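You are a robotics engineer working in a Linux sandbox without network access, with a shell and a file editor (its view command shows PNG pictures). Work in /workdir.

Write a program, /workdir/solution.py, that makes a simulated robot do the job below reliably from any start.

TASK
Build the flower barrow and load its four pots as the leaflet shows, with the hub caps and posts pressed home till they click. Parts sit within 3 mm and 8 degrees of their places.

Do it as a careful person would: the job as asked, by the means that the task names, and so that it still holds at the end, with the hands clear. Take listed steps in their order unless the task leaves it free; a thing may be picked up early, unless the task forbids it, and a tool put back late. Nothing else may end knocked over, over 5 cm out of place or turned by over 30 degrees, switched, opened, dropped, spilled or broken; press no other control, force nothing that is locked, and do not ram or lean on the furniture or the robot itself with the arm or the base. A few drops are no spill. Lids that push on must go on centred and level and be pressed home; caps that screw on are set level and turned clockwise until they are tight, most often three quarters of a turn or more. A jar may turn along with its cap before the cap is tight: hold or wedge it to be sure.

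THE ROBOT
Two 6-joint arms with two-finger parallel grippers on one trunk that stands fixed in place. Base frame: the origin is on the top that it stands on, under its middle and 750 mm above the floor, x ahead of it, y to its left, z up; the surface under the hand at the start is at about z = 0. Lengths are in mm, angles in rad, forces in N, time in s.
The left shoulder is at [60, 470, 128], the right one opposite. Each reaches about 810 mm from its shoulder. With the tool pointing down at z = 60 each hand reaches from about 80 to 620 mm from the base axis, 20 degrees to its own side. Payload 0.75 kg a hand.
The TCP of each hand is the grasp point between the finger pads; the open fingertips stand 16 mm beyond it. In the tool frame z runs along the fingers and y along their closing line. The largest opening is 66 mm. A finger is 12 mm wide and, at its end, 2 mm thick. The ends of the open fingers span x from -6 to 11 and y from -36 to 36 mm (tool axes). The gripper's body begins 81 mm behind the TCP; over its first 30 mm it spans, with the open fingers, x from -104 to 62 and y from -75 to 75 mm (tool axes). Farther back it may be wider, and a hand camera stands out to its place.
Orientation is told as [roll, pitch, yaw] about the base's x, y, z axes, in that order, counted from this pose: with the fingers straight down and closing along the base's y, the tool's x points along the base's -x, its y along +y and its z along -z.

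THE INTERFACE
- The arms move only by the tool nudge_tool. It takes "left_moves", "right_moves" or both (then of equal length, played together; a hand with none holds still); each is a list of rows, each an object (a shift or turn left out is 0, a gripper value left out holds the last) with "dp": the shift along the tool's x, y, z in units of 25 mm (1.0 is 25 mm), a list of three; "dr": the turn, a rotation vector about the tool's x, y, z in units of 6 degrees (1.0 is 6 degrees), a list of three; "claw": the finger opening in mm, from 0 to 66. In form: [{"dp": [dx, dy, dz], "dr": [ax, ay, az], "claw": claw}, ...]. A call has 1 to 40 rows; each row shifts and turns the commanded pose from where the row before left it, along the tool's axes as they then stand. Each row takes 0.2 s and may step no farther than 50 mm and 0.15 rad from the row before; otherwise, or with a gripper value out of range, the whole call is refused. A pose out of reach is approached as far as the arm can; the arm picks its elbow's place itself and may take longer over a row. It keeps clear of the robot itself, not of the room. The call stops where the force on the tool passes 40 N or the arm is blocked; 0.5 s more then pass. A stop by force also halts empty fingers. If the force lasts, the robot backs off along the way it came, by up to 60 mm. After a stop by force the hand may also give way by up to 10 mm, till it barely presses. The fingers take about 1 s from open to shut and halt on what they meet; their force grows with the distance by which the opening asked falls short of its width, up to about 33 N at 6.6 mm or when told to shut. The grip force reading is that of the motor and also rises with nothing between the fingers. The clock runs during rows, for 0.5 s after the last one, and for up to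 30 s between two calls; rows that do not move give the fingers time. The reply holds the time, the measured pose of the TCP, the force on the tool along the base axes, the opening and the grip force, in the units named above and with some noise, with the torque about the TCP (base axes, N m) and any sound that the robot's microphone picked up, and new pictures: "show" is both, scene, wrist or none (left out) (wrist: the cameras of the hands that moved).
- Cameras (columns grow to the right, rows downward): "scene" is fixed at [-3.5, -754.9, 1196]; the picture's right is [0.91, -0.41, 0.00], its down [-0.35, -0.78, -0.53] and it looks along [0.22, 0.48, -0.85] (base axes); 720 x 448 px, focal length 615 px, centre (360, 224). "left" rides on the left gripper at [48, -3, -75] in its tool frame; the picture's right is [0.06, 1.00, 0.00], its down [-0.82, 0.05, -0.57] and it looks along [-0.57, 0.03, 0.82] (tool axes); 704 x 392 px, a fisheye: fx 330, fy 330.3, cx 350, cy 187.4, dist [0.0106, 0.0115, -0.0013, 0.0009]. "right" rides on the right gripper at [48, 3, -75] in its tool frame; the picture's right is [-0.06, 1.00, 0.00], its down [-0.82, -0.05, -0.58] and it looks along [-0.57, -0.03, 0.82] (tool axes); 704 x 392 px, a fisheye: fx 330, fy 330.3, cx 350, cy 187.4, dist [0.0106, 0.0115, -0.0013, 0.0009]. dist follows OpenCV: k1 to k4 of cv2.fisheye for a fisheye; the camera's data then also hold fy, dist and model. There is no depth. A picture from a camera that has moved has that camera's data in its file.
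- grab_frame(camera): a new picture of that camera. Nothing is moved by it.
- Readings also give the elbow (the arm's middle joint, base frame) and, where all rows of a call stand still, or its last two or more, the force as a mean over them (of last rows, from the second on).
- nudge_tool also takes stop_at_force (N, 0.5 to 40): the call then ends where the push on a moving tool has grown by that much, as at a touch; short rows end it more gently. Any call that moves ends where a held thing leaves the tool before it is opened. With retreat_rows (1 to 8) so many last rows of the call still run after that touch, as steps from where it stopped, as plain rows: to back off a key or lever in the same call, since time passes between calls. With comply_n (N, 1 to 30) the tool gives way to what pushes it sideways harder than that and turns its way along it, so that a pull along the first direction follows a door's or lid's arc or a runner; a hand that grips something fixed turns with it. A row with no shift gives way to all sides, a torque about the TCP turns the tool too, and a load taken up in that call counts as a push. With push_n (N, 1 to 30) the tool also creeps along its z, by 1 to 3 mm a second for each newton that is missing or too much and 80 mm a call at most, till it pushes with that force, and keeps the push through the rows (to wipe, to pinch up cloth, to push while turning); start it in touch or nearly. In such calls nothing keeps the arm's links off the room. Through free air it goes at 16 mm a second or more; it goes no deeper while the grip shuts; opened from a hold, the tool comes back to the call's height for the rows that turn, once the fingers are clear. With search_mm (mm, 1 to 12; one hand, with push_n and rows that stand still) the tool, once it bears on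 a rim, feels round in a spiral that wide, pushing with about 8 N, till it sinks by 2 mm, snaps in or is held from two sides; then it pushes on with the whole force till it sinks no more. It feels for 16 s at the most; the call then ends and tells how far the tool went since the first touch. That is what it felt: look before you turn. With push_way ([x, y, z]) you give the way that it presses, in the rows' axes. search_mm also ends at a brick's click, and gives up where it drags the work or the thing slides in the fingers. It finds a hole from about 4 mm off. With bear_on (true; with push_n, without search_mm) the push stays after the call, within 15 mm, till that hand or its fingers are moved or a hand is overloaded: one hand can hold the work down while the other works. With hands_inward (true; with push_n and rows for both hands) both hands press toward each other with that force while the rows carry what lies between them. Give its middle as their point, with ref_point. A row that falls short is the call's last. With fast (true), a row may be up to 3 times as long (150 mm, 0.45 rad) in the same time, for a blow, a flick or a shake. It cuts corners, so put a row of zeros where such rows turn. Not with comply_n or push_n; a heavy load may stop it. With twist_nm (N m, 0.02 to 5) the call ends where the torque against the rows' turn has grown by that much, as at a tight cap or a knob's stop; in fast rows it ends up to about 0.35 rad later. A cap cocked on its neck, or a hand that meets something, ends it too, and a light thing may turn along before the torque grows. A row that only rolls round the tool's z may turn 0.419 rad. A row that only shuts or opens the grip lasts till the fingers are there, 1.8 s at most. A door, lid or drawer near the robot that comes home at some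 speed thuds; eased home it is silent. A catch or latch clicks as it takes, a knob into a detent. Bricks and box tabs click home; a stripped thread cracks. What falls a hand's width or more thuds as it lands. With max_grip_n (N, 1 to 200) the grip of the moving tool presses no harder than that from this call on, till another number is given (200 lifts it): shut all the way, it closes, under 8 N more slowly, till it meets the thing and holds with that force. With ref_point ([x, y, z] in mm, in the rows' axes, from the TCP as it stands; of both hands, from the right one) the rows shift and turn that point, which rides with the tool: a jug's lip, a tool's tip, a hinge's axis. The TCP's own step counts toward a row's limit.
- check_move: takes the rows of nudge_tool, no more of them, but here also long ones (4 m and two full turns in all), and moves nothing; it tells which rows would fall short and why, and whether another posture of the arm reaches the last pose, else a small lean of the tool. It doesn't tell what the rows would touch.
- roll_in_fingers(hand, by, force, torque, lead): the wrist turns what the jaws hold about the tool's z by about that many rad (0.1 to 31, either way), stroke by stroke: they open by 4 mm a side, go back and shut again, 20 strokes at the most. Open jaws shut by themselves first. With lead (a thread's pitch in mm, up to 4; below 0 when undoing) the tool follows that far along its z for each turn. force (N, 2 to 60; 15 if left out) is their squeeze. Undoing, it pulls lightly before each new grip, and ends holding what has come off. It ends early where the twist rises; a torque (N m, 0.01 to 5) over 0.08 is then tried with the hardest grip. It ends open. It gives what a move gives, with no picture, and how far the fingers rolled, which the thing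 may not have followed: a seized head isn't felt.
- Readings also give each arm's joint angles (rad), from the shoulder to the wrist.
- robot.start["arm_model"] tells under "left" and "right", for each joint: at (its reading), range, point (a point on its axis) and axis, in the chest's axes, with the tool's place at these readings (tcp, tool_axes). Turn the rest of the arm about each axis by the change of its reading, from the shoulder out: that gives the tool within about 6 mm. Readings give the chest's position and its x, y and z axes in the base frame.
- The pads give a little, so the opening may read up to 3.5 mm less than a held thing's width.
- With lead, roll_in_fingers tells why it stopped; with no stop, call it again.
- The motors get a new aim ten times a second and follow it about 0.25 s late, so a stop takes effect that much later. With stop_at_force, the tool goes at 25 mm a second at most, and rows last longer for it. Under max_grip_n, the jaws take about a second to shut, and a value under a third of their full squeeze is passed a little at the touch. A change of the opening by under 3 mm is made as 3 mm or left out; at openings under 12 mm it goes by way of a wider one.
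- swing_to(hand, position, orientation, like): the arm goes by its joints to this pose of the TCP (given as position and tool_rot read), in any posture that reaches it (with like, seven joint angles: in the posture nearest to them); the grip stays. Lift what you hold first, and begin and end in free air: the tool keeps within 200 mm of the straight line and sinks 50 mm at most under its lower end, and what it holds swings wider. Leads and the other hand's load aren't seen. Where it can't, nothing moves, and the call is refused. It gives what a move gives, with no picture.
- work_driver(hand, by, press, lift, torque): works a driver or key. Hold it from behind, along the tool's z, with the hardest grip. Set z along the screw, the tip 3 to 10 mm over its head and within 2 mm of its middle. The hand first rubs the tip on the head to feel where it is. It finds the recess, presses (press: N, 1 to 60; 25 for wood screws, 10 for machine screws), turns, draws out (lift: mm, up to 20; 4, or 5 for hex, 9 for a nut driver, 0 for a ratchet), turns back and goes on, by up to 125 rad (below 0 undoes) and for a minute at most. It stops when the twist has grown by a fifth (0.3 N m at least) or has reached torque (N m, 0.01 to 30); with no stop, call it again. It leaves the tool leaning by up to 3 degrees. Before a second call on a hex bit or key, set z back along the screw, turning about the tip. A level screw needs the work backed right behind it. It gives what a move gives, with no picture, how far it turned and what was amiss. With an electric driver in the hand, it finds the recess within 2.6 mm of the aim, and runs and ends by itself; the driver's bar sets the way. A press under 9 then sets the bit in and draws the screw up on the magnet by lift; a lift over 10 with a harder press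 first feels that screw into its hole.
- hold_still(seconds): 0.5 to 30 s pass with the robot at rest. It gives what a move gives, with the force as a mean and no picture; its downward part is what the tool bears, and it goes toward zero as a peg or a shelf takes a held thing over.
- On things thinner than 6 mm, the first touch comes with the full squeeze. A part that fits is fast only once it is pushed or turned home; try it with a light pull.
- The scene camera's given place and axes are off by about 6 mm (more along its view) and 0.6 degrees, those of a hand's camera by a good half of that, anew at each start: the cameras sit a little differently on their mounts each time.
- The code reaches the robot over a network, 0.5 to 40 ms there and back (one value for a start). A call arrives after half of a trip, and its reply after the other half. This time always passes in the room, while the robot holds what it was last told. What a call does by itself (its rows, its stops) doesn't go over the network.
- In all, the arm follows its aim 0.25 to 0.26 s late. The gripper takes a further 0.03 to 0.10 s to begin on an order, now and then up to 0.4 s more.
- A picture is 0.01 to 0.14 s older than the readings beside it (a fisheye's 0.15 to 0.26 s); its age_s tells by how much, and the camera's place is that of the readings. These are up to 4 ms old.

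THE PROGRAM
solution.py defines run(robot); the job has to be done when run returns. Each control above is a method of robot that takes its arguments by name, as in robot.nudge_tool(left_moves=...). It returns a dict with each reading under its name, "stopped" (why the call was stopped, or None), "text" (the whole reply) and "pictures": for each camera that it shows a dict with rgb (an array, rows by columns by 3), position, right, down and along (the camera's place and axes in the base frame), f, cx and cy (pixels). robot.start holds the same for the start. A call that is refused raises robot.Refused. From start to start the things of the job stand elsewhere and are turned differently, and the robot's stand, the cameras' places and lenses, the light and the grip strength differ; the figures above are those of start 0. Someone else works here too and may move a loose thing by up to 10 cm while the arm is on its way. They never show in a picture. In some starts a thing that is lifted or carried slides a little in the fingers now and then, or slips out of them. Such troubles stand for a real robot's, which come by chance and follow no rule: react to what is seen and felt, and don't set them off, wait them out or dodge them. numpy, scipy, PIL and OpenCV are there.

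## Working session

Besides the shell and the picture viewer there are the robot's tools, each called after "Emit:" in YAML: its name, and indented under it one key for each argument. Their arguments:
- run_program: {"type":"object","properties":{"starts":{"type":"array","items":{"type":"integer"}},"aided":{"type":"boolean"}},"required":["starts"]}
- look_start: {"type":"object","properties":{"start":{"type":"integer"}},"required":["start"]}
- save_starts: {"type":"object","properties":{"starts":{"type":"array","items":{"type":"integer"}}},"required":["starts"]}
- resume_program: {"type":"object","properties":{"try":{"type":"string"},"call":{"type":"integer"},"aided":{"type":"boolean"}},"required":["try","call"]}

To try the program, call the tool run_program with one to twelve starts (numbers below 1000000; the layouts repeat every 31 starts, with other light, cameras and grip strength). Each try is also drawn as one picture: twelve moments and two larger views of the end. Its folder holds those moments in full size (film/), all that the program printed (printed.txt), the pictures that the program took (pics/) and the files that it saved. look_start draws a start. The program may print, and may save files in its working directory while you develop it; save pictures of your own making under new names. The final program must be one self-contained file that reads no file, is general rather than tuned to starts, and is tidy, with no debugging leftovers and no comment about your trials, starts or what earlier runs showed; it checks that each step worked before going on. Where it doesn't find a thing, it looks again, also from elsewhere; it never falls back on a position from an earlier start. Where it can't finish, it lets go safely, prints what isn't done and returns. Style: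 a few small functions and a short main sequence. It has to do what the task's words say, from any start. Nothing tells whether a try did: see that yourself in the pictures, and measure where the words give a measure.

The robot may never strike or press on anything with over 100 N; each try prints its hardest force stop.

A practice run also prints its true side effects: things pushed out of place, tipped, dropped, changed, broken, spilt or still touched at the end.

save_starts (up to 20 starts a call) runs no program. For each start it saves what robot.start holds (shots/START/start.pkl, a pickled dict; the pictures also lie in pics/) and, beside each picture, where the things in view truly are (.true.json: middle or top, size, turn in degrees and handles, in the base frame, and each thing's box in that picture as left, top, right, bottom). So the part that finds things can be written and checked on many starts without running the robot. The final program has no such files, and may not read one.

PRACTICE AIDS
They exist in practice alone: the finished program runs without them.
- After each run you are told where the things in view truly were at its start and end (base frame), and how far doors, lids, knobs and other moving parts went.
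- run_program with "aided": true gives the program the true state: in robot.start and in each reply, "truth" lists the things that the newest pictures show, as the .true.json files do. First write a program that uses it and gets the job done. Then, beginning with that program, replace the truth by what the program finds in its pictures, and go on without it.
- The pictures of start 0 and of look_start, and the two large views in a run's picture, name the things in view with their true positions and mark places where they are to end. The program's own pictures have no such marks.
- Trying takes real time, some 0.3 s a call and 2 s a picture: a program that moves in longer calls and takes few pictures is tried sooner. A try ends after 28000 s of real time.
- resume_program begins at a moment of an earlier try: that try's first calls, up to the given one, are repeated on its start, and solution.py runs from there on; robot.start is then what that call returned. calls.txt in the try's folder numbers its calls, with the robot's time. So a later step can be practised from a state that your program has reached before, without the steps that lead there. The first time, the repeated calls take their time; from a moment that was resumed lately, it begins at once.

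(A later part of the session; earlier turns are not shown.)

```bash
cd /workdir; grep -e JOB -e TROUBLE -e "!!" -e "> peck" -e "> push_home" runs/011_start{7,16,21,8,19,6}/log.txt | sed -e 's/runs.011_start//' -e 's/.log.txt//' -e 's/  */ /g' | cut -c1-170
```

```text
7: 64 198.3 === JOB post 1 real 176s cpu 5s
7: 91 255.8 -> peck True offsets [0.2 0.3 2. ]
7: 94 260.6 !! None heard: snap
7: 97 265.0 -> push_home False offsets [ 0.8 -1. -0.6]
7: 105 279.7 === JOB post 2 real 301s cpu 6s
7: 124 321.2 -> peck True offsets [ 0.2 -0.2 1.9]
7: 126 324.4 !! None heard: snap
7: 130 330.2 -> push_home False offsets [ 0.4 -1.1 -6.2]
7: 135 337.0 === JOB awning real 366s cpu 7s
7: 152 376.0 -> peck True offsets [-0.9 -2. 2.2] [-0.9 -2. 3.5]
7: 154 379.0 -> push_home False offsets [-0.2 -2.2 2.7] [-0.2 -1.2 2.3]
7: 159 386.1 === JOB sign real 439s cpu 8s
7: 180 428.5 -> peck True offsets [ 0.2 1.1 -0. ] [ 0.2 1.1 -0. ]
7: 182 431.3 -> push_home False offsets [0.5 1.5 1.1] [0.5 1.4 1. ]
16: 66 188.5 === JOB post 1 real 160s cpu 5s
16: 89 235.6 -> peck True offsets [-0.1 -0.4 1.9]
16: 90 237.2 !! None heard: snap
16: 95 244.0 -> push_home False offsets [ -7.5 -1.2 -17.1]
16: 103 258.3 === JOB post 2 real 259s cpu 7s
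16: 121 297.5 -> peck True offsets [-0.7 -0.3 2.9]
16: 122 299.1 !! None heard: snap
16: 127 306.1 -> push_home False offsets [ -4.3 -4.6 -12.8]
16: 132 312.9 === JOB awning real 314s cpu 7s
16: 154 362.4 -> peck False offsets [ 1. 1. 18.] [ 1. 1.5 18.2]
16: 157 366.9 !! None heard: pop
16: 159 369.7 !! None heard: snap
16: 159 369.7 -> peck False offsets [-0.2 0.6 15.7] [-0.2 0.3 16.4]
16: 164 376.9 -> peck False offsets [ 0.3 1.8 18.1] [ 0.3 1.6 18.6]
16: 175 393.1 -> peck True offsets [ 0.2 -0.3 0.9] [-0.4 0.3 1. ]
16: 177 396.5 -> push_home False offsets [ 0.2 -0.3 2.4] [-0.3 0.6 2.1]
16: 182 403.8 === JOB sign real 453s cpu 10s
16: 199 441.8 -> peck True offsets [ 2.1 0.9 -1.2] [ 2.1 0.9 -1.5]
16: 201 444.6 -> push_home False offsets [2. 1.5 0.6] [2. 1.4 0.5]
21: 49 165.5 === JOB post 1 real 145s cpu 6s
21: 72 211.0 -> peck True offsets [-0.1 -0.1 1.6]
21: 73 212.6 !! None heard: snap
21: 78 219.7 -> push_home False offsets [ -5.5 -1.4 -14.8]
21: 86 235.4 === JOB post 2 real 244s cpu 7s
21: 104 273.5 -> peck True offsets [0.1 0.1 1.6]
21: 105 275.2 !! None heard: snap
21: 110 282.1 -> push_home False offsets [ 1.6 2.9 -11.2]
21: 115 289.1 === JOB awning real 304s cpu 8s
21: 133 325.9 -> peck True offsets [2.9 0.8 1.8] [2.9 1.2 2. ]
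21: 135 328.9 -> push_home False offsets [2.7 0.7 2.3] [2.7 1.3 2.8]
21: 140 335.9 === JOB sign real 357s cpu 8s
21: 157 369.6 -> peck True offsets [ 0.7 -0.2 0. ] [ 0.7 -0.3 0. ]
21: 159 372.6 -> push_home False offsets [1. 1. 3.1] [1. 0.9 3.1]
8: 47 142.3 === JOB post 1 real 125s cpu 5s
8: 67 185.4 -> peck True offsets [-0.4 0.3 2.5]
8: 69 188.6 !! None heard: snap
8: 73 194.0 -> push_home False offsets [-0.8 -1.7 -6.7]
8: 81 208.3 === JOB post 2 real 210s cpu 6s
8: 100 241.8 -> peck True offsets [-0.2 -1.3 2.9]
8: 101 243.4 !! None heard: snap
8: 105 249.2 !! stopped in row 4 (left hand): the held thing left the tool; the commanded pose is now the measured one stopped in row 4 (left hand): the held thing left t
8: 105 249.2 TROUBLE the left arm was stopped in row 4 (left hand): the held thing left the tool; the commanded pose is now the measured one
8: 129 297.5 === JOB post 2 real 311s cpu 8s
8: 132 302.5 TROUBLE the post 2 isn't where it was
8: 173 398.1 === JOB post 2 real 430s cpu 10s
8: 176 405.7 TROUBLE the post 2 isn't where it was
8: 203 464.8 === JOB post 2 real 496s cpu 12s
8: 206 469.1 TROUBLE the post 2 isn't where it was
8: B.build(cell,B.JOBS[:4] if s in (0,10,14,29) else B.JOBS[4:10] if s in (4,6,11,19) else B.JOBS[10:])
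8: log('=== JOB',j.name,'real %.0fs cpu %.0fs'%(time.time()-S.t0,time.process_time())); r=_job(cell,j,*a); S.done.append(j.name); return r
19: 63 217.4 === JOB white pot real 183s cpu 6s
19: 83 251.4 -> peck True offsets [-0.6 1.6 -1.6]
19: 85 254.1 -> push_home False offsets [-0.7 1.5 -3. ]
19: 90 261.1 === JOB blue pot real 237s cpu 7s
19: 106 290.3 -> peck True offsets [-0.8 0.1 -1.2]
19: 108 293.1 -> push_home False offsets [-1. 0.2 -2. ]
19: 113 300.3 === JOB yellow pot real 281s cpu 8s
19: 132 334.2 -> peck True offsets [0.7 1.7 0.4]
19: 134 337.1 -> push_home False offsets [1.9 1.3 1.9]
19: 139 344.1 === JOB purple pot real 331s cpu 9s
19: 142 353.0 TROUBLE the purple pot isn't where it was
19: 150 367.5 === JOB purple pot real 351s cpu 10s
19: 152 372.7 TROUBLE the purple pot isn't where it was
19: 160 389.0 === JOB purple pot real 392s cpu 11s
19: 162 396.0 TROUBLE the purple pot isn't where it was
19: 170 410.9 === JOB purple pot real 408s cpu 12s
19: 172 415.6 TROUBLE the purple pot isn't where it was
19: B.build(cell,B.JOBS[:4] if s in (0,10,14,29) else B.JOBS[4:10] if s in (4,6,11,19) else B.JOBS[10:])
19: log('=== JOB',j.name,'real %.0fs cpu %.0fs'%(time.time()-S.t0,time.process_time())); r=_job(cell,j,*a); S.done.append(j.name); return r
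6: 50 173.8 TROUBLE the cap 1 isn't where it was
6: 50 173.8 TROUBLE the cap 1 isn't where it was
6: 50 173.8 TROUBLE the cap 1 isn't where it was
6: 50 173.8 TROUBLE the cap 1 isn't where it was
6: 60 198.8 TROUBLE the cap 1 isn't where it was
6: 60 198.8 TROUBLE the cap 1 isn't where it was
6: 60 198.8 TROUBLE the cap 1 isn't where it was
6: 60 198.8 TROUBLE the cap 1 isn't where it was
6: 70 222.0 TROUBLE the cap 1 isn't where it was
6: 70 222.0 TROUBLE the cap 1 isn't where it was
6: 70 222.0 TROUBLE the cap 1 isn't where it was
6: 70 222.0 TROUBLE the cap 1 isn't where it was
6: 80 244.6 TROUBLE the cap 1 isn't where it was
6: 80 244.6 TROUBLE the cap 1 isn't where it was
6: 80 244.6 TROUBLE the cap 1 isn't where it was
6: 80 244.6 TROUBLE the cap 1 isn't where it was
6: B.build(cell,B.JOBS[:4] if s in (0,10,14,29) else B.JOBS[4:10] if s in (4,6,11,19) else B.JOBS[10:])
```

```bash
cd /workdir; ls; wc -l src/*.py dev/*.py; cat build.sh; cat solution.py
```

```text
build.sh
crop.py
dev
lg.py
lv.sh
mm.py
mont.py
pics
runs
sheet.py
shots
solution.py
src
start0
tab.py
v
    90 src/a_geometry.py
   188 src/b_shapes.py
   120 src/c_vision.py
   199 src/d_arm.py
   220 src/e_things.py
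   147 src/f_seeing.py
   172 src/g_skills.py
   147 src/h_plans.py
    99 src/i_main.py
  1382 dev/barrow.py
    94 dev/base.py
    10 dev/d1.py
    10 dev/d2.py
    13 dev/d3.py
    25 dev/dry.py
    14 dev/plot.py
    11 dev/shapes.py
    12 dev/t1.py
    25 dev/t10.py
    26 dev/t11.py
    10 dev/t12.py
    13 dev/t13.py
    20 dev/t14.py
    26 dev/t2.py
    24 dev/t3.py
    31 dev/t4.py
    14 dev/t5.py
    43 dev/t6.py
    51 dev/t7.py
    16 dev/t8.py
    24 dev/t9.py
   205 dev/vis.py
    31 dev/world.py
   143 dev/wrap.py
  3655 total
cd /workdir; cat src/[a-z]_*.py > dev/barrow.py
import sys; sys.path.insert(0,'/workdir/dev')
import wrap, world, barrow as B, numpy as np
def main(robot):
    s=world.layout_of(robot); cell=B.Cell(robot)
    for a in cell.arms: a.anchor()
    cell.things+=[B.Thing('unknown',B.UNKNOWN,np.eye(4))]
    for a in cell.arms: cell.park(a); B.calibrate_mount(a)
    for arm,view in B.scan(cell,np.ones(len(B.TABLE)),6):
        for t in wrap.S.truth:
            if t['name']=='flower barrow leaflet': world.LEAF[s]=(*t['centre'][:2],t['yaw'])
    print('LEAF',s,world.LEAF.get(s))
    cell.things=cell.things[:3]; world.populate(cell,s)
    for a in cell.arms: cell.park(a)
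    B.calibrate_joints(cell)
    B.detect=wrap.truth_detect
    B.build(cell,B.JOBS[:4] if s in (0,10,14,29) else B.JOBS[4:10] if s in (4,6,11,19) else B.JOBS[10:])
def run(robot): wrap.guarded(robot,main,1500,450)
```

```bash
cd /workdir; cat src/a_geometry.py src/b_shapes.py
```

```text
"""Builds the flower barrow and loads its pots.

Every part has a model of its edges. A hand's camera fits these models to find
the parts, to see how one lies in the fingers and to check that it is seated.
Lengths are in mm; poses are 4 x 4 matrices.
"""
from copy import copy
from itertools import product
from math import acos, atan2, cos, hypot, pi, radians, sin

import cv2
import numpy as np
from scipy.optimize import least_squares
from scipy.spatial import ConvexHull
from scipy.spatial.distance import cdist


class Trouble(Exception):
    """A step didn't work out, and may be tried again."""


# ---------------------------------------------------------------- poses

def shift(x=0.0, y=0.0, z=0.0):
    return np.array([[1, 0, 0, x], [0, 1, 0, y], [0, 0, 1, z], [0, 0, 0, 1.0]])


def turn(axis, angle):
    pose, i, j = np.eye(4), *{"x": (1, 2), "y": (2, 0), "z": (0, 1)}[axis]
    pose[i, i] = pose[j, j] = cos(angle)
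    pose[j, i], pose[i, j] = sin(angle), -sin(angle)
    return pose


def spin(axis, degrees):
    return turn(axis, radians(degrees))


def twist(six):
    """The pose of a shift and a rotation vector."""
    pose = shift(*six[:3])
    pose[:3, :3] = cv2.Rodrigues(np.array(six[3:], float))[0]
    return pose


def untwist(pose):
    rot = pose[:3, :3]
    axis = np.array([rot[2, 1] - rot[1, 2], rot[0, 2] - rot[2, 0], rot[1, 0] - rot[0, 1]]) / 2
    angle = atan2(norm(axis), (rot.trace() - 1) / 2)
    vector = axis * angle / (norm(axis) + 1e-12) if angle < 3 else cv2.Rodrigues(rot)[0].ravel()
    return np.concatenate([pose[:3, 3], vector])


def inverse(pose):
    back = np.eye(4)
    back[:3, :3], back[:3, 3] = pose[:3, :3].T, -pose[:3, 3] @ pose[:3, :3]
    return back


def apply(pose, points):
    return np.asarray(points, float) @ pose[:3, :3].T + pose[:3, 3]


def norm(vectors):
    return np.linalg.norm(vectors, axis=-1)


def unit(vectors):
    return vectors / (norm(vectors)[..., None] + 1e-12)


def apart(one, other):
    return norm(one[:3, 3] - other[:3, 3])


def heading(pose):
    return atan2(pose[1, 0], pose[0, 0])


def level(pose, height=0.0):
    """The pose as it would be, standing upright at this height."""
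    return shift(pose[0, 3], pose[1, 3], height) @ turn("z", heading(pose))


def circle(centre, axis, radius, count):
    u = unit(np.cross(axis, [1, 0, 0] if abs(axis[0]) < 0.9 else [0, 1, 0]))
    angles = np.arange(count)[:, None] * 2 * pi / count
    return centre + radius * (u * np.cos(angles) + np.cross(axis, u) * np.sin(angles))


# ---------------------------------------------------------------- shapes

PLAIN, GREEN, PINK, BLUE, DARK = range(1, 6)
X, Y, Z = np.eye(3)
SIDES = (1, -1)


class Shape:
    """Convex solids and the edges to be seen on them."""

    def __init__(self, step=3.0):
        self.step, self.tubes, self.colours = step, [], np.zeros(0, int)
        self.points, self.tangents = np.zeros((0, 3)), np.zeros((0, 3))
        self.planes, self.balls = np.zeros((0, 26, 4)), np.zeros((0, 4))

    def edge(self, points, tangents):
        self.points = np.vstack([self.points, points])
        self.tangents = np.vstack([self.tangents, np.broadcast_to(tangents, points.shape)])

    def dots(self, a, b, step=None):
        a, b = np.array(a, float), np.array(b, float)
        count = max(1, int(norm(b - a) / (step or self.step) + 0.37))
        return a + np.outer((np.arange(count) + 0.5) / count, b - a), np.tile(unit(b - a), (count, 1))

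    def line(self, a, b, step=None):
        self.edge(*self.dots(a, b, step))

    def ring(self, centre, axis, radius):
        points = circle(centre, axis, radius, max(14, int(2 * pi * radius / self.step)))
        self.edge(points, unit(np.cross(axis, points - centre)))

    def solid(self, corners, colour=PLAIN):
        planes = np.unique(ConvexHull(corners).equations.round(3), axis=0)
        centre = np.mean(corners, axis=0)
        self.planes = np.concatenate([self.planes, np.resize(planes, (1, 26, 4))])
        self.balls = np.vstack([self.balls, [*centre, norm(corners - centre).max()]])
        self.colours = np.append(self.colours, colour)

    def prism(self, face, depth, colour=PLAIN, edges=True):
        face = np.array(face, float)
        self.solid(np.vstack([face, face + depth]), colour)
        for i in range(len(face) * edges):
            self.line(face[i - 1], face[i])
            self.line(face[i - 1] + depth, face[i] + depth)
            self.line(face[i], face[i] + depth)

    def box(self, xs, ys, zs, colour=PLAIN, edges=True):
        face = [(xs[i], ys[j], zs[0]) for i, j in ((0, 0), (1, 0), (1, 1), (0, 1))]
        self.prism(face, (zs[1] - zs[0]) * Z, colour, edges)

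    def tube(self, a, b, radii, colour=PLAIN, rims=(1, 1), sides=True):
        a, b, radii = np.array(a, float), np.array(b, float), np.resize(radii, 2)
        self.solid(np.vstack([circle(end, unit(b - a), r, 24) for end, r in zip((a, b), radii)]), colour)
        for end, radius, rim in zip((a, b), radii, rims):
            if rim:
                self.ring(end, unit(b - a), radius)
        self.tubes += [(a, b, *radii)] * sides

    def include(self, other, pose):
        """Adds the solids of another shape, without its edges."""
        self.planes = np.concatenate([self.planes, other.planes @ inverse(pose)])
        self.balls = np.vstack([self.balls, np.c_[apply(pose, other.balls[:, :3]), other.balls[:, 3]]])
        self.colours = np.append(self.colours, other.colours)

    def outline(self, eye):
        """All edge points with their tangents, with the flanks of the tubes as seen from the eye."""
        edges = [(self.points, self.tangents)]
        for a, b, ra, rb in self.tubes:
            axis = unit(b - a)
            out = eye - a - (eye - a) @ axis * axis
            c = np.clip((ra + (rb - ra) * (eye - a) @ axis / norm(b - a)) / (norm(out) + 1e-9), -1, 1)
            for side in SIDES:
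                flank = c * unit(out) + side * np.sqrt(1 - c * c) * np.cross(axis, unit(out))
                edges.append(self.dots(a + ra * flank, b + rb * flank))
        return np.vstack([e[0] for e in edges]), np.vstack([e[1] for e in edges])

    def cast(self, eye, rays, grow=0.0):
        """How far each ray goes till it meets a solid, and that solid's colour."""
        centres = self.balls[:, :3] - eye
        near = (centres ** 2).sum(1) - (rays @ centres.T) ** 2 < (self.balls[:, 3] + 2 * abs(grow)) ** 2
        ray, solid = np.nonzero(near)
        slope = np.einsum("npk,nk->np", self.planes[solid, :, :3], rays[ray]) + 1e-12
        cuts = (grow - self.planes @ np.append(eye, 1))[solid] / slope
        enter, leave = np.where(slope < 0, cuts, 0).max(1), np.where(slope > 0, cuts, np.inf).min(1)
        hits = np.flatnonzero(enter < leave)
        hits = hits[np.argsort(-enter[hits])]
        depth, colour = np.full(len(rays), np.inf), np.zeros(len(rays), int)
        depth[ray[hits]], colour[ray[hits]] = enter[hits], self.colours[solid[hits]]
        return depth, colour


def body_shape(s):
    s.box((-120, 120), (-40, 40), (43, 54), GREEN)
    s.box((-64, -46), (-40, 40), (0, 43), GREEN)
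    for k in SIDES:
        for x, y, radius in ((108, 0, 3.7), (65, 32, 2.8), (65, -32, 2.8), (25, 0, 15), (75, 0, 15)):
            s.ring((k * x, y, 53.8), Z, radius)
        s.tube((-55, 40 * k, 30), (-55, 52 * k, 30), 8, rims=(0, 1))
        s.tube((-55, 52 * k, 30), (-55, 68 * k, 30), 3, rims=(0, 1))
        s.tube((95, 30 * k, 0), (95, 30 * k, 43), 6, GREEN, rims=(1, 0))
        s.tube((120, 28 * k, 48.5), (162, 28 * k, 48.5), 3.7, rims=(0, 1))


def block_shape(s):
    s.box((-85, 85), (-100, 100), (0, 20))


def wheel_shape(s):
    s.tube(-4 * Z, 4 * Z, 29, PINK)
    for k, radius in product(SIDES, (25.9, 23.6, 3.7)):
        s.ring(4 * k * Z, Z, radius)


def cap_shape(s):
    s.tube(0 * Z, 11.8 * Z, 9, BLUE)
    s.tube(11.8 * Z, 16 * Z, (9, 5), BLUE, rims=(0, 1))


def pot_shape(s):
    s.tube(0 * Z, 26 * Z, (12.2, 18.6), rims=(1, 0))
    s.tube(26 * Z, 35.2 * Z, (21, 21.5))
    s.ring(35.2 * Z, Z, 19.6)
    s.tube(35.2 * Z, 50 * Z, (15, 12), rims=(0, 0), sides=False)


def rail_shape(s):
    s.box((-85, 85), (-3, 3), (0, 5))
    s.box((-85, 85), (-3, 3), (15.3, 18.4))
    for x in (np.arange(14) - 6.5) * 12.46:
        corners = ((-4.1, 5), (4.1, 5), (4.1, 20.3), (0, 24.5), (-4.1, 20.3))
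        s.prism([(x + dx, -2.5, z) for dx, z in corners], 5 * Y)
    for k in SIDES:
        s.tube((65 * k, 0, -8), (65 * k, 0, 0), 2.2, rims=(1, 0))


def post_shape(s):
    s.tube(0 * Z, 105 * Z, 6)
    s.tube(105 * Z, 116 * Z, 2.4, rims=(0, 0))
    s.tube(-8 * Z, 0 * Z, 3, rims=(0, 0))


def awning_shape(s):
    s.box((-122, 122), (-12, 12), (12, 23))
    for k in SIDES:
        s.prism([(-122, y * k, z) for y, z in ((12, 21.9), (29.5, 12.2), (29.5, 9.2), (12, 18.9))], 244 * X)
        s.box((-122, 122), sorted((27.5 * k, 29.5 * k)), (0, 11.2), edges=False)
        s.line((-122, 29.5 * k, 0), (122, 29.5 * k, 0))
        s.ring((108 * k, 0, 23), Z, 2.6)
        s.line((-10.3, 2.3 * k, 23), (10.3, 2.3 * k, 23), 1.5)
        s.line((10.3 * k, -2.3, 23), (10.3 * k, 2.3, 23), 1.5)
        for i, j in product(range(-3, 4), SIDES):
            x = 32.55 * i + 8.15 * j
            s.line((x, 12 * k, 21.9), (x, 29.5 * k, 12.2))


def sign_shape(s):
    s.box((-35, 35), (-2, 2), (0, 24), GREEN)
    s.box((-10, 10), (-2, 2), (-9, 0), GREEN)


def leaflet_shape(s):
    s.prism([(0, -210, 0), (135, -210, 265), (193, -210, 0)], 420 * Y, edges=False)
    corners = [(0, -210, 0), (135, -210, 265), (135, 210, 265), (0, 210, 0)]
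    for i in range(4):
        s.line(corners[i - 1], corners[i])


def finger_section(depth, opening, side):
    """The corners of a finger's cross-section at this tool z."""
    back = (15.5 - depth) / 50.5
    xs = max(-1.4 - 18.4 * back, -24), min(8.4 + 10 * back, 24)
    ys = -0.1 + 5.1 * back, min(2 + 22 * back, 33)
    return [(x, side * (opening / 2 + y), depth) for x in xs for y in ys]


def fingers_shape(opening):
    s = Shape(2)
    for side in SIDES:
        tip, middle = finger_section(15.5, opening, side), finger_section(-35, opening, side)
        root = [(x, side * (opening / 2 + y), -70) for x in (-32, 34) for y in (7, 45)]
        s.solid(np.array(tip + middle), DARK)
        s.solid(np.array(middle + root), DARK)
        s.line(tip[0], tip[2], 0.7)
        s.line(tip[0], middle[0])
        s.line(tip[3], middle[3])
    return s
```

```bash
cd /workdir; cat src/c_vision.py src/d_arm.py
```

```text
# ---------------------------------------------------------------- pictures

def sigmoid(x):
    return 1 / (1 + np.exp(-np.clip(x, -30, 30)))


def sample(image, pixels):
    pixels = pixels.astype(np.float32)
    return cv2.remap(image, pixels[..., 0], pixels[..., 1], cv2.INTER_LINEAR, borderMode=cv2.BORDER_REPLICATE)


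class View:
    """A hand camera's picture, taken from a pose."""

    def __init__(self, picture, pose):
        self.rgb, self.pose = picture["rgb"].astype(np.float32), pose
        self.focal = np.array([picture["f"], picture["fy"]])
        self.centre, self.lens = np.array([picture["cx"], picture["cy"]]), picture["dist"]
        logs = np.log(cv2.GaussianBlur(self.rgb, (0, 0), 0.7) + 6)
        red, blue = logs[..., 0] - logs[..., 1], logs[..., 2] - logs[..., 1]
        self.tints = {
            GREEN: sigmoid((-red - 0.12) / 0.05) * sigmoid((0.05 - blue) / 0.05),
            PINK: sigmoid((red - 0.45) / 0.07) * sigmoid((blue + 0.12) / 0.06),
            BLUE: sigmoid((blue - red - 0.12) / 0.06) * sigmoid((blue - 0.05) / 0.04),
            DARK: sigmoid((4.3 - logs.max(2)) / 0.1),
        }

    def bend(self, angle):
        return angle * (1 + sum(k * angle ** (2 * i + 2) for i, k in enumerate(self.lens)))

    def project(self, points):
        seen = apply(inverse(self.pose), points)
        radius = norm(seen[..., :2])[..., None] + 1e-9
        return seen[..., :2] / radius * self.bend(np.arctan2(radius, seen[..., 2:])) * self.focal + self.centre

    def rays(self, pixels):
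        flat = (pixels - self.centre) / self.focal
        angle = radius = norm(flat)[..., None] + 1e-9
        for _ in range(4):
            angle = angle * radius / self.bend(angle)
        return np.concatenate([flat / radius * np.sin(angle), np.cos(angle)], -1) @ self.pose[:3, :3].T

    def shows(self, pixels, margin=4):
        inside = (pixels > margin) & (pixels < np.array(self.rgb.shape[1::-1]) - margin)
        return inside.all(-1) & (norm(pixels - self.centre) < 339 - margin)


class Edges:
    """The edge points of a shape that a view should show, and the colours on either side of them."""

    def __init__(self, view, shape, pose, cover):
        self.view, eye = view, apply(inverse(pose), view.pose[:3, 3])
        points, tangents = shape.outline(eye)
        pixels, depth = view.project(apply(pose, points)), norm(points - eye)
        along = view.project(apply(pose, points + tangents / 2)) - pixels
        keep = np.flatnonzero(view.shows(pixels) & (norm(along) * depth / view.focal[0] > 0.12))
        rays = unit(points[keep] - eye)
        keep = keep[(shape.cast(eye, rays, -0.25)[0] > depth[keep] - 0.5)
                    & (cover.cast(view.pose[:3, 3], rays @ pose[:3, :3].T, 0.8)[0] > depth[keep] - 1.5)]
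        self.points, self.along = points[keep], unit(along[keep])
        self.across = self.along[:, ::-1] * [1, -1]
        self.sides = [shape.cast(eye, view.rays(pixels[keep] + k * self.across) @ pose[:3, :3])[1] for k in (-2, 2)]

    def pixels(self, pose):
        return self.view.project(apply(pose, self.points))

    def match(self, pose, reach):
        """Where the picture has an edge within reach of each point, and how well that suits."""
        steps, pixels = np.arange(-reach - 3, reach + 4.0), self.pixels(pose)
        lines = pixels[:, None] + steps[:, None] * self.across[:, None]
        profile = sum(sample(self.view.rgb, lines + k * self.along[:, None]) for k in (-1.2, 0, 1.2)) / 3
        rise = norm(profile[:, 2:] - profile[:, :-2])
        inner, light = rise[:, 2:-2], (profile[:, 2:-4] + profile[:, 4:-2]).mean(2) / 2
        score = np.tanh(inner / (light + 25) / 0.3) * ((inner >= rise[:, 1:-3]) & (inner > rise[:, 3:-1]) & (inner > 5))
        for colour in set(np.concatenate(self.sides)) & set(self.view.tints):
            tint = sample(self.view.tints[colour], lines)
            tints = tint[:, :-6], tint[:, 6:]
            for i in (0, 1):
                mine = self.sides[i] == colour
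                score[mine] *= tints[i][mine] * (1 - 0.85 * tints[1 - i][mine] * (self.sides[1 - i][mine, None] == 0))
        best, rows = (score * np.exp(-0.5 * (steps[3:-3] / (0.6 * reach + 0.5)) ** 2)).argmax(1), np.arange(len(score))
        a, b, c = (rise[rows, best + k] for k in (1, 2, 3))
        offset = steps[best + 3] + np.clip((a - c) / 2 / np.minimum(a - 2 * b + c, -1e-3), -0.6, 0.6)
        return pixels + offset[:, None] * self.across, score[rows, best] * (score[rows, best] > 0.08)


class Fit:
    """A shape's pose, fitted to a view's edges from a guess with a given spread (mm and degrees, in its axes)."""

    def __init__(self, view, shape, guess, spread, cover, reaches=(8, 5, 3, 2), start=None, axes=np.eye(4)):
        self.pose, self.quality, self.count, self.shown = guess if start is None else start, 0.0, 0, 0
        prior = np.diag(1 / (np.array(spread) * ([1] * 3 + [pi / 180] * 3)) ** 2)

        def moved(six):
            return self.pose @ axes @ twist(six) @ inverse(axes)

        for stage, reach in enumerate(reaches):
            if stage % 2 == 0:
                edges = Edges(view, shape, self.pose, cover)
            if len(edges.points) < 8:
                return
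            found, weights = edges.match(self.pose, reach)

            def misfit(pose):
                return ((edges.pixels(pose) - found) * edges.across).sum(1)

            errors, sizes = misfit(self.pose), [0.05] * 3 + [5e-4] * 3
            slopes = np.column_stack([(misfit(moved(d)) - errors) / d.sum() for d in np.diag(sizes)])
            for narrowing in (2, 3.5, 5, 6.5):
                scale = max(0.5, reach / narrowing)
                trust = weights / (1 + (errors / scale) ** 2) ** 1.5
                trust /= max(0.6, scale) ** 2 * max(1, trust.sum() / 60)
                self.knowledge = slopes.T @ (slopes * trust[:, None])
                pull = slopes.T @ (trust * errors) + prior @ untwist(inverse(guess @ axes) @ self.pose @ axes)
                self.pose = moved(-np.linalg.solve(self.knowledge + prior, pull))
                errors = misfit(self.pose)
        good = (abs(errors) < 1) & (weights > 0)
        self.quality, self.count, self.shown = good.mean(), good.sum(), len(good)


# ---------------------------------------------------------------- the arms

DOWN = np.diag([-1.0, 1, -1, 1])
PINCH = np.array([3.5, 0, 11])
UPPER_ARM, CRANK, FOREARM, HAND, OPEN = 305.94, 0.1974, 300.0, 200.0, 66
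LOWEST = np.array([-2.9, -1.7, 0.45, -2.9, 0.28, -2.95])
HIGHEST = np.array([2.9, 1.15, 3.0, 2.9, 2.12, 2.95])
STIFFNESS = np.array([300.0, 300, 300, 140, 140, 100])
HAND_BALLS = np.array(
    [(x, y, -93, 20) for x in (-12, 12) for y in np.linspace(-66, 66, 7)]
    + [(x, y, z, 20) for x, z in ((-96, -114), (-74, -126), (-46, -128)) for y in (-12, 12)]
    + [(51, 0, -86, 19), (32, 0, -92, 12), (-8, 0, -124, 36), (0, 0, -160, 42), (0, 0, -200, 48)], float)


def grip(pinch, tilt=0.0):
    """The tool's pose that pinches at this point along y; with a tilt it comes from -x, camera low."""
    return shift(*pinch) @ spin("y", -tilt) @ DOWN @ shift(*-PINCH)


def hand_balls(opening):
    """Balls (x, y, z, radius) that cover the hand with a little to spare."""
    balls = [HAND_BALLS]
    for side, depth in product(SIDES, (15.5, 10, 3, -6, -17, -30, -45, -62)):
        a, b, c, d = np.array(finger_section(depth, opening, side))
        corners = [a, b, c, d] + [(a + b) / 2, (c + d) / 2, (b + d) / 2] * (depth < 0)
        balls.append(np.c_[corners, np.full(len(corners), 1.5 + (15.5 - depth) / 20)])
    return np.vstack(balls)


def move_balls(pose, balls):
    moved = balls.copy()
    moved[:, :3] = apply(pose, balls[:, :3])
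    return moved


def comfort(joints):
    """How far the joints are from the ends of their useful ranges."""
    return -1.0 if joints is None else min((joints - LOWEST).min(), (HIGHEST - joints).min())


class Arm:
    """One arm. Its joints and pose are the true ones: the readings plus the calibrated offsets."""

    parent = None

    def __init__(self, robot, name):
        self.robot, self.name, self.side = robot, name, 1 if name == "right" else -1
        self.shoulder = np.array([60, -470 * self.side, 128.0])
        self.offsets, self.learnt = np.zeros(6), np.zeros((2, 6))
        self.mount = shift(48, 3 * self.side, -75) @ spin("z", 3.35 * self.side) @ spin("y", -35.06) @ spin("z", 90)
        self.aim = self.wanted = self.view = None
        self.claw, self.sounds = OPEN, ""
        self.read(robot.start)

    def links(self, joints):
        """The elbow's place and the tool's pose."""
        q = joints * [self.side, 1, 1, self.side, 1, self.side]
        elbow = shift(*self.shoulder) @ turn("z", q[0]) @ turn("y", q[1]) @ shift(60, 0, 300)
        wrist = elbow @ turn("y", q[2]) @ shift(z=FOREARM) @ turn("z", q[3]) @ turn("y", q[4])
        return elbow[:3, 3], wrist @ turn("z", q[5]) @ shift(z=HAND)

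    def forward(self, joints):
        return self.links(joints)[1]

    def backward(self, pose):
        """The joint angles for a tool pose, or None if it is too far."""
        x, y, z = pose[:3, 3] - HAND * pose[:3, 2] - self.shoulder
        far = hypot(x, y, z)
        if not 60 < far < UPPER_ARM + FOREARM - 0.5:
            return None
        waist = atan2(y, x)
        shoulder = atan2(hypot(x, y), z) - acos((UPPER_ARM ** 2 + far ** 2 - FOREARM ** 2) / (2 * UPPER_ARM * far)) - CRANK
        elbow = pi - acos((UPPER_ARM ** 2 + FOREARM ** 2 - far ** 2) / (2 * UPPER_ARM * FOREARM)) + CRANK
        rest = turn("y", -shoulder - elbow) @ turn("z", -waist) @ pose
        return np.array([self.side * waist, shoulder, elbow, self.side * atan2(rest[1, 2], rest[0, 2]),
                         acos(max(-1, min(1, rest[2, 2]))), self.side * atan2(rest[2, 1], -rest[2, 0])])

    def jacobian(self, joints):
        """The tool's shift and turn, in its own axes, for each joint's turn."""
        back = inverse(self.forward(joints))
        return np.column_stack([untwist(back @ self.forward(joints + d)) * 1e4 for d in np.eye(6) * 1e-4])

    def balls(self, joints, hand):
        """Balls that cover the forearm and, given in the tool's axes, the hand and its load."""
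        elbow, tool = self.links(joints)
        wrist = tool[:3, 3] - HAND * tool[:3, 2]
        forearm = wrist + np.outer(np.linspace(0.15, 1, 6), elbow - wrist)
        return np.vstack([move_balls(tool, hand), np.c_[forearm, [48, 42, 38, 38, 42, 55]]])

    def read(self, reply):
        roll, pitch, yaw = reply[self.name + "_tool_rot"]
        self.told = shift(*reply[self.name + "_position"]) @ turn("z", yaw) @ turn("y", pitch) @ turn("x", roll) @ DOWN
        self.raw = np.delete(reply[self.name + "_joint angles"], 2)
        finer = self.backward(self.told)
        if finer is not None and abs(finer - self.raw).max() < 0.02:
            self.raw = finer
        self.width = reply[self.name + "_grip_width"]
        self.force = np.array(reply.get(self.name + "_mean force", reply[self.name + "_force"]))
        self.sounds += reply["text"].lower()

    @property
    def joints(self):
        return self.raw + self.offsets

    @property
    def pose(self):
        return self.forward(self.joints)

    def slack(self, joints):
        """How far the aim has to lead each joint against its friction, when it turns down and when up."""
        elbow, tool = self.links(joints)
        load = 0.0083 * norm((elbow - self.shoulder)[:2]) + 0.0132 * norm((tool[:3, 3] - HAND * tool[:3, 2] - self.shoulder)[:2])
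        return self.learnt + np.array([[-3, -12 - 4.2 * load, -14, -3, -4, -3], [3, -2, 2, 3, 3, 3]]) / 1000

    def anchor(self):
        """Gives the arm an aim that is known: the pose that it has."""
        rot = self.told @ DOWN
        angles = [atan2(rot[2, 1], rot[2, 2]), atan2(-rot[2, 0], hypot(rot[0, 0], rot[1, 0])), heading(rot)]
        self.aim = self.told
        self.read(self.robot.swing_to(hand=self.name, position=self.aim[:3, 3].tolist(), orientation=angles))

    def send(self, aims, rest=2, **options):
        """Plays rows through these aims for the motors, then rests."""
        rows = []
        for aim in aims:
            step = untwist(inverse(self.aim) @ aim)
            count = int(max(norm(step[:3]) / 48, norm(step[3:]) / 0.145)) + 1
            for _ in range(count):
                rows.append({"dp": (step[:3] / count / 25).tolist(), "dr": (np.degrees(step[3:]) / count / 6).tolist()})
                self.aim = self.aim @ twist(step / count)
                step[:3] = step[:3] @ twist(step / count)[:3, :3]
        rows += [{} for _ in range(rest)]
        for first in range(0, len(rows), 40):
            reply = self.robot.nudge_tool(**{self.name + "_moves": rows[first:first + 40]}, **options)
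            self.read(reply)
            if reply["stopped"]:
                self.aim = self.told
                raise Trouble(f"the {self.name} arm was {reply['stopped']}")
        return reply

    def follow(self, path, free=True, **options):
        """Leads the joints through a path, making up for their friction; in free air it learns that friction."""
        aims, before = [], self.joints if free or self.wanted is None else self.wanted
        for joints in path:
            down, up = self.slack(joints)
            way = np.clip((joints - before) / 0.0006, -1, 1)
            lead = (up + down) / 2 + way * (up - down) / 2 - self.offsets
            aims += [self.forward(before + lead)] * (not aims) + [self.forward(joints + lead)]
            before = joints
        self.wanted = None
        self.send(aims, **options)
        if free:
            self.learnt += np.clip(before - self.joints, -0.012, 0.012) * np.array([0.45 - 0.2 * way, 0.45 + 0.2 * way])

    def strained(self, pose, force, point=PINCH):
        """The joint angles to aim for so as to press with this force at a point of the tool."""
        joints, push = self.backward(pose), force @ pose[:3, :3]
        if comfort(joints) < -0.07:
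            raise Trouble(f"the {self.name} arm can't reach its work")
        return joints + self.jacobian(joints).T @ np.concatenate([push, np.cross(point, push)]) / 1000 / STIFFNESS

    def press(self, steps, point=PINCH):
        """Goes through (pose, force) steps in touch with something."""
        path = [self.strained(pose, force, point) for pose, force in steps]
        self.follow(path, free=False)
        self.wanted = path[-1]

    def line(self, goal, step=12.0):
        """The joints along the straight way to a pose."""
        start = self.pose
        change = untwist(inverse(start) @ goal)
        count = int(max(norm(change[:3]) / step, norm(change[3:]) / 0.08)) + 1
        path = [self.backward(start @ twist(change * (i + 1) / count)) for i in range(count)]
        if min(map(comfort, path)) < -0.07 or abs(np.diff([self.joints] + path, axis=0)).max() > 0.5:
            raise Trouble(f"the {self.name} arm can't go straight to its goal")
        return path

    def slide(self, goal, step=12.0, **options):
        return self.follow(self.line(goal, step), **options)

    def settle(self, goal, tolerance, tries=3, points=(PINCH,), lax=np.zeros(3)):
        """Goes to a pose in free air and corrects till these points are near their places; along lax it matters less."""
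        for _ in range(tries):
            errors = apply(self.pose, points) - apply(goal, points)
            if norm(errors - 0.6 * np.outer(errors @ lax, lax)).max() < tolerance:
                return
            self.slide(goal)

    def set_claw(self, opening, **options):
        self.claw = opening
        rows = [{"claw": float(opening)}, {}, {}]
        self.read(self.robot.nudge_tool(**{self.name + "_moves": rows}, **options))

    def look(self):
        picture = self.send([], show="wrist")["pictures"][self.name]
        self.view = View(picture, self.pose @ self.mount)
        return self.view
```

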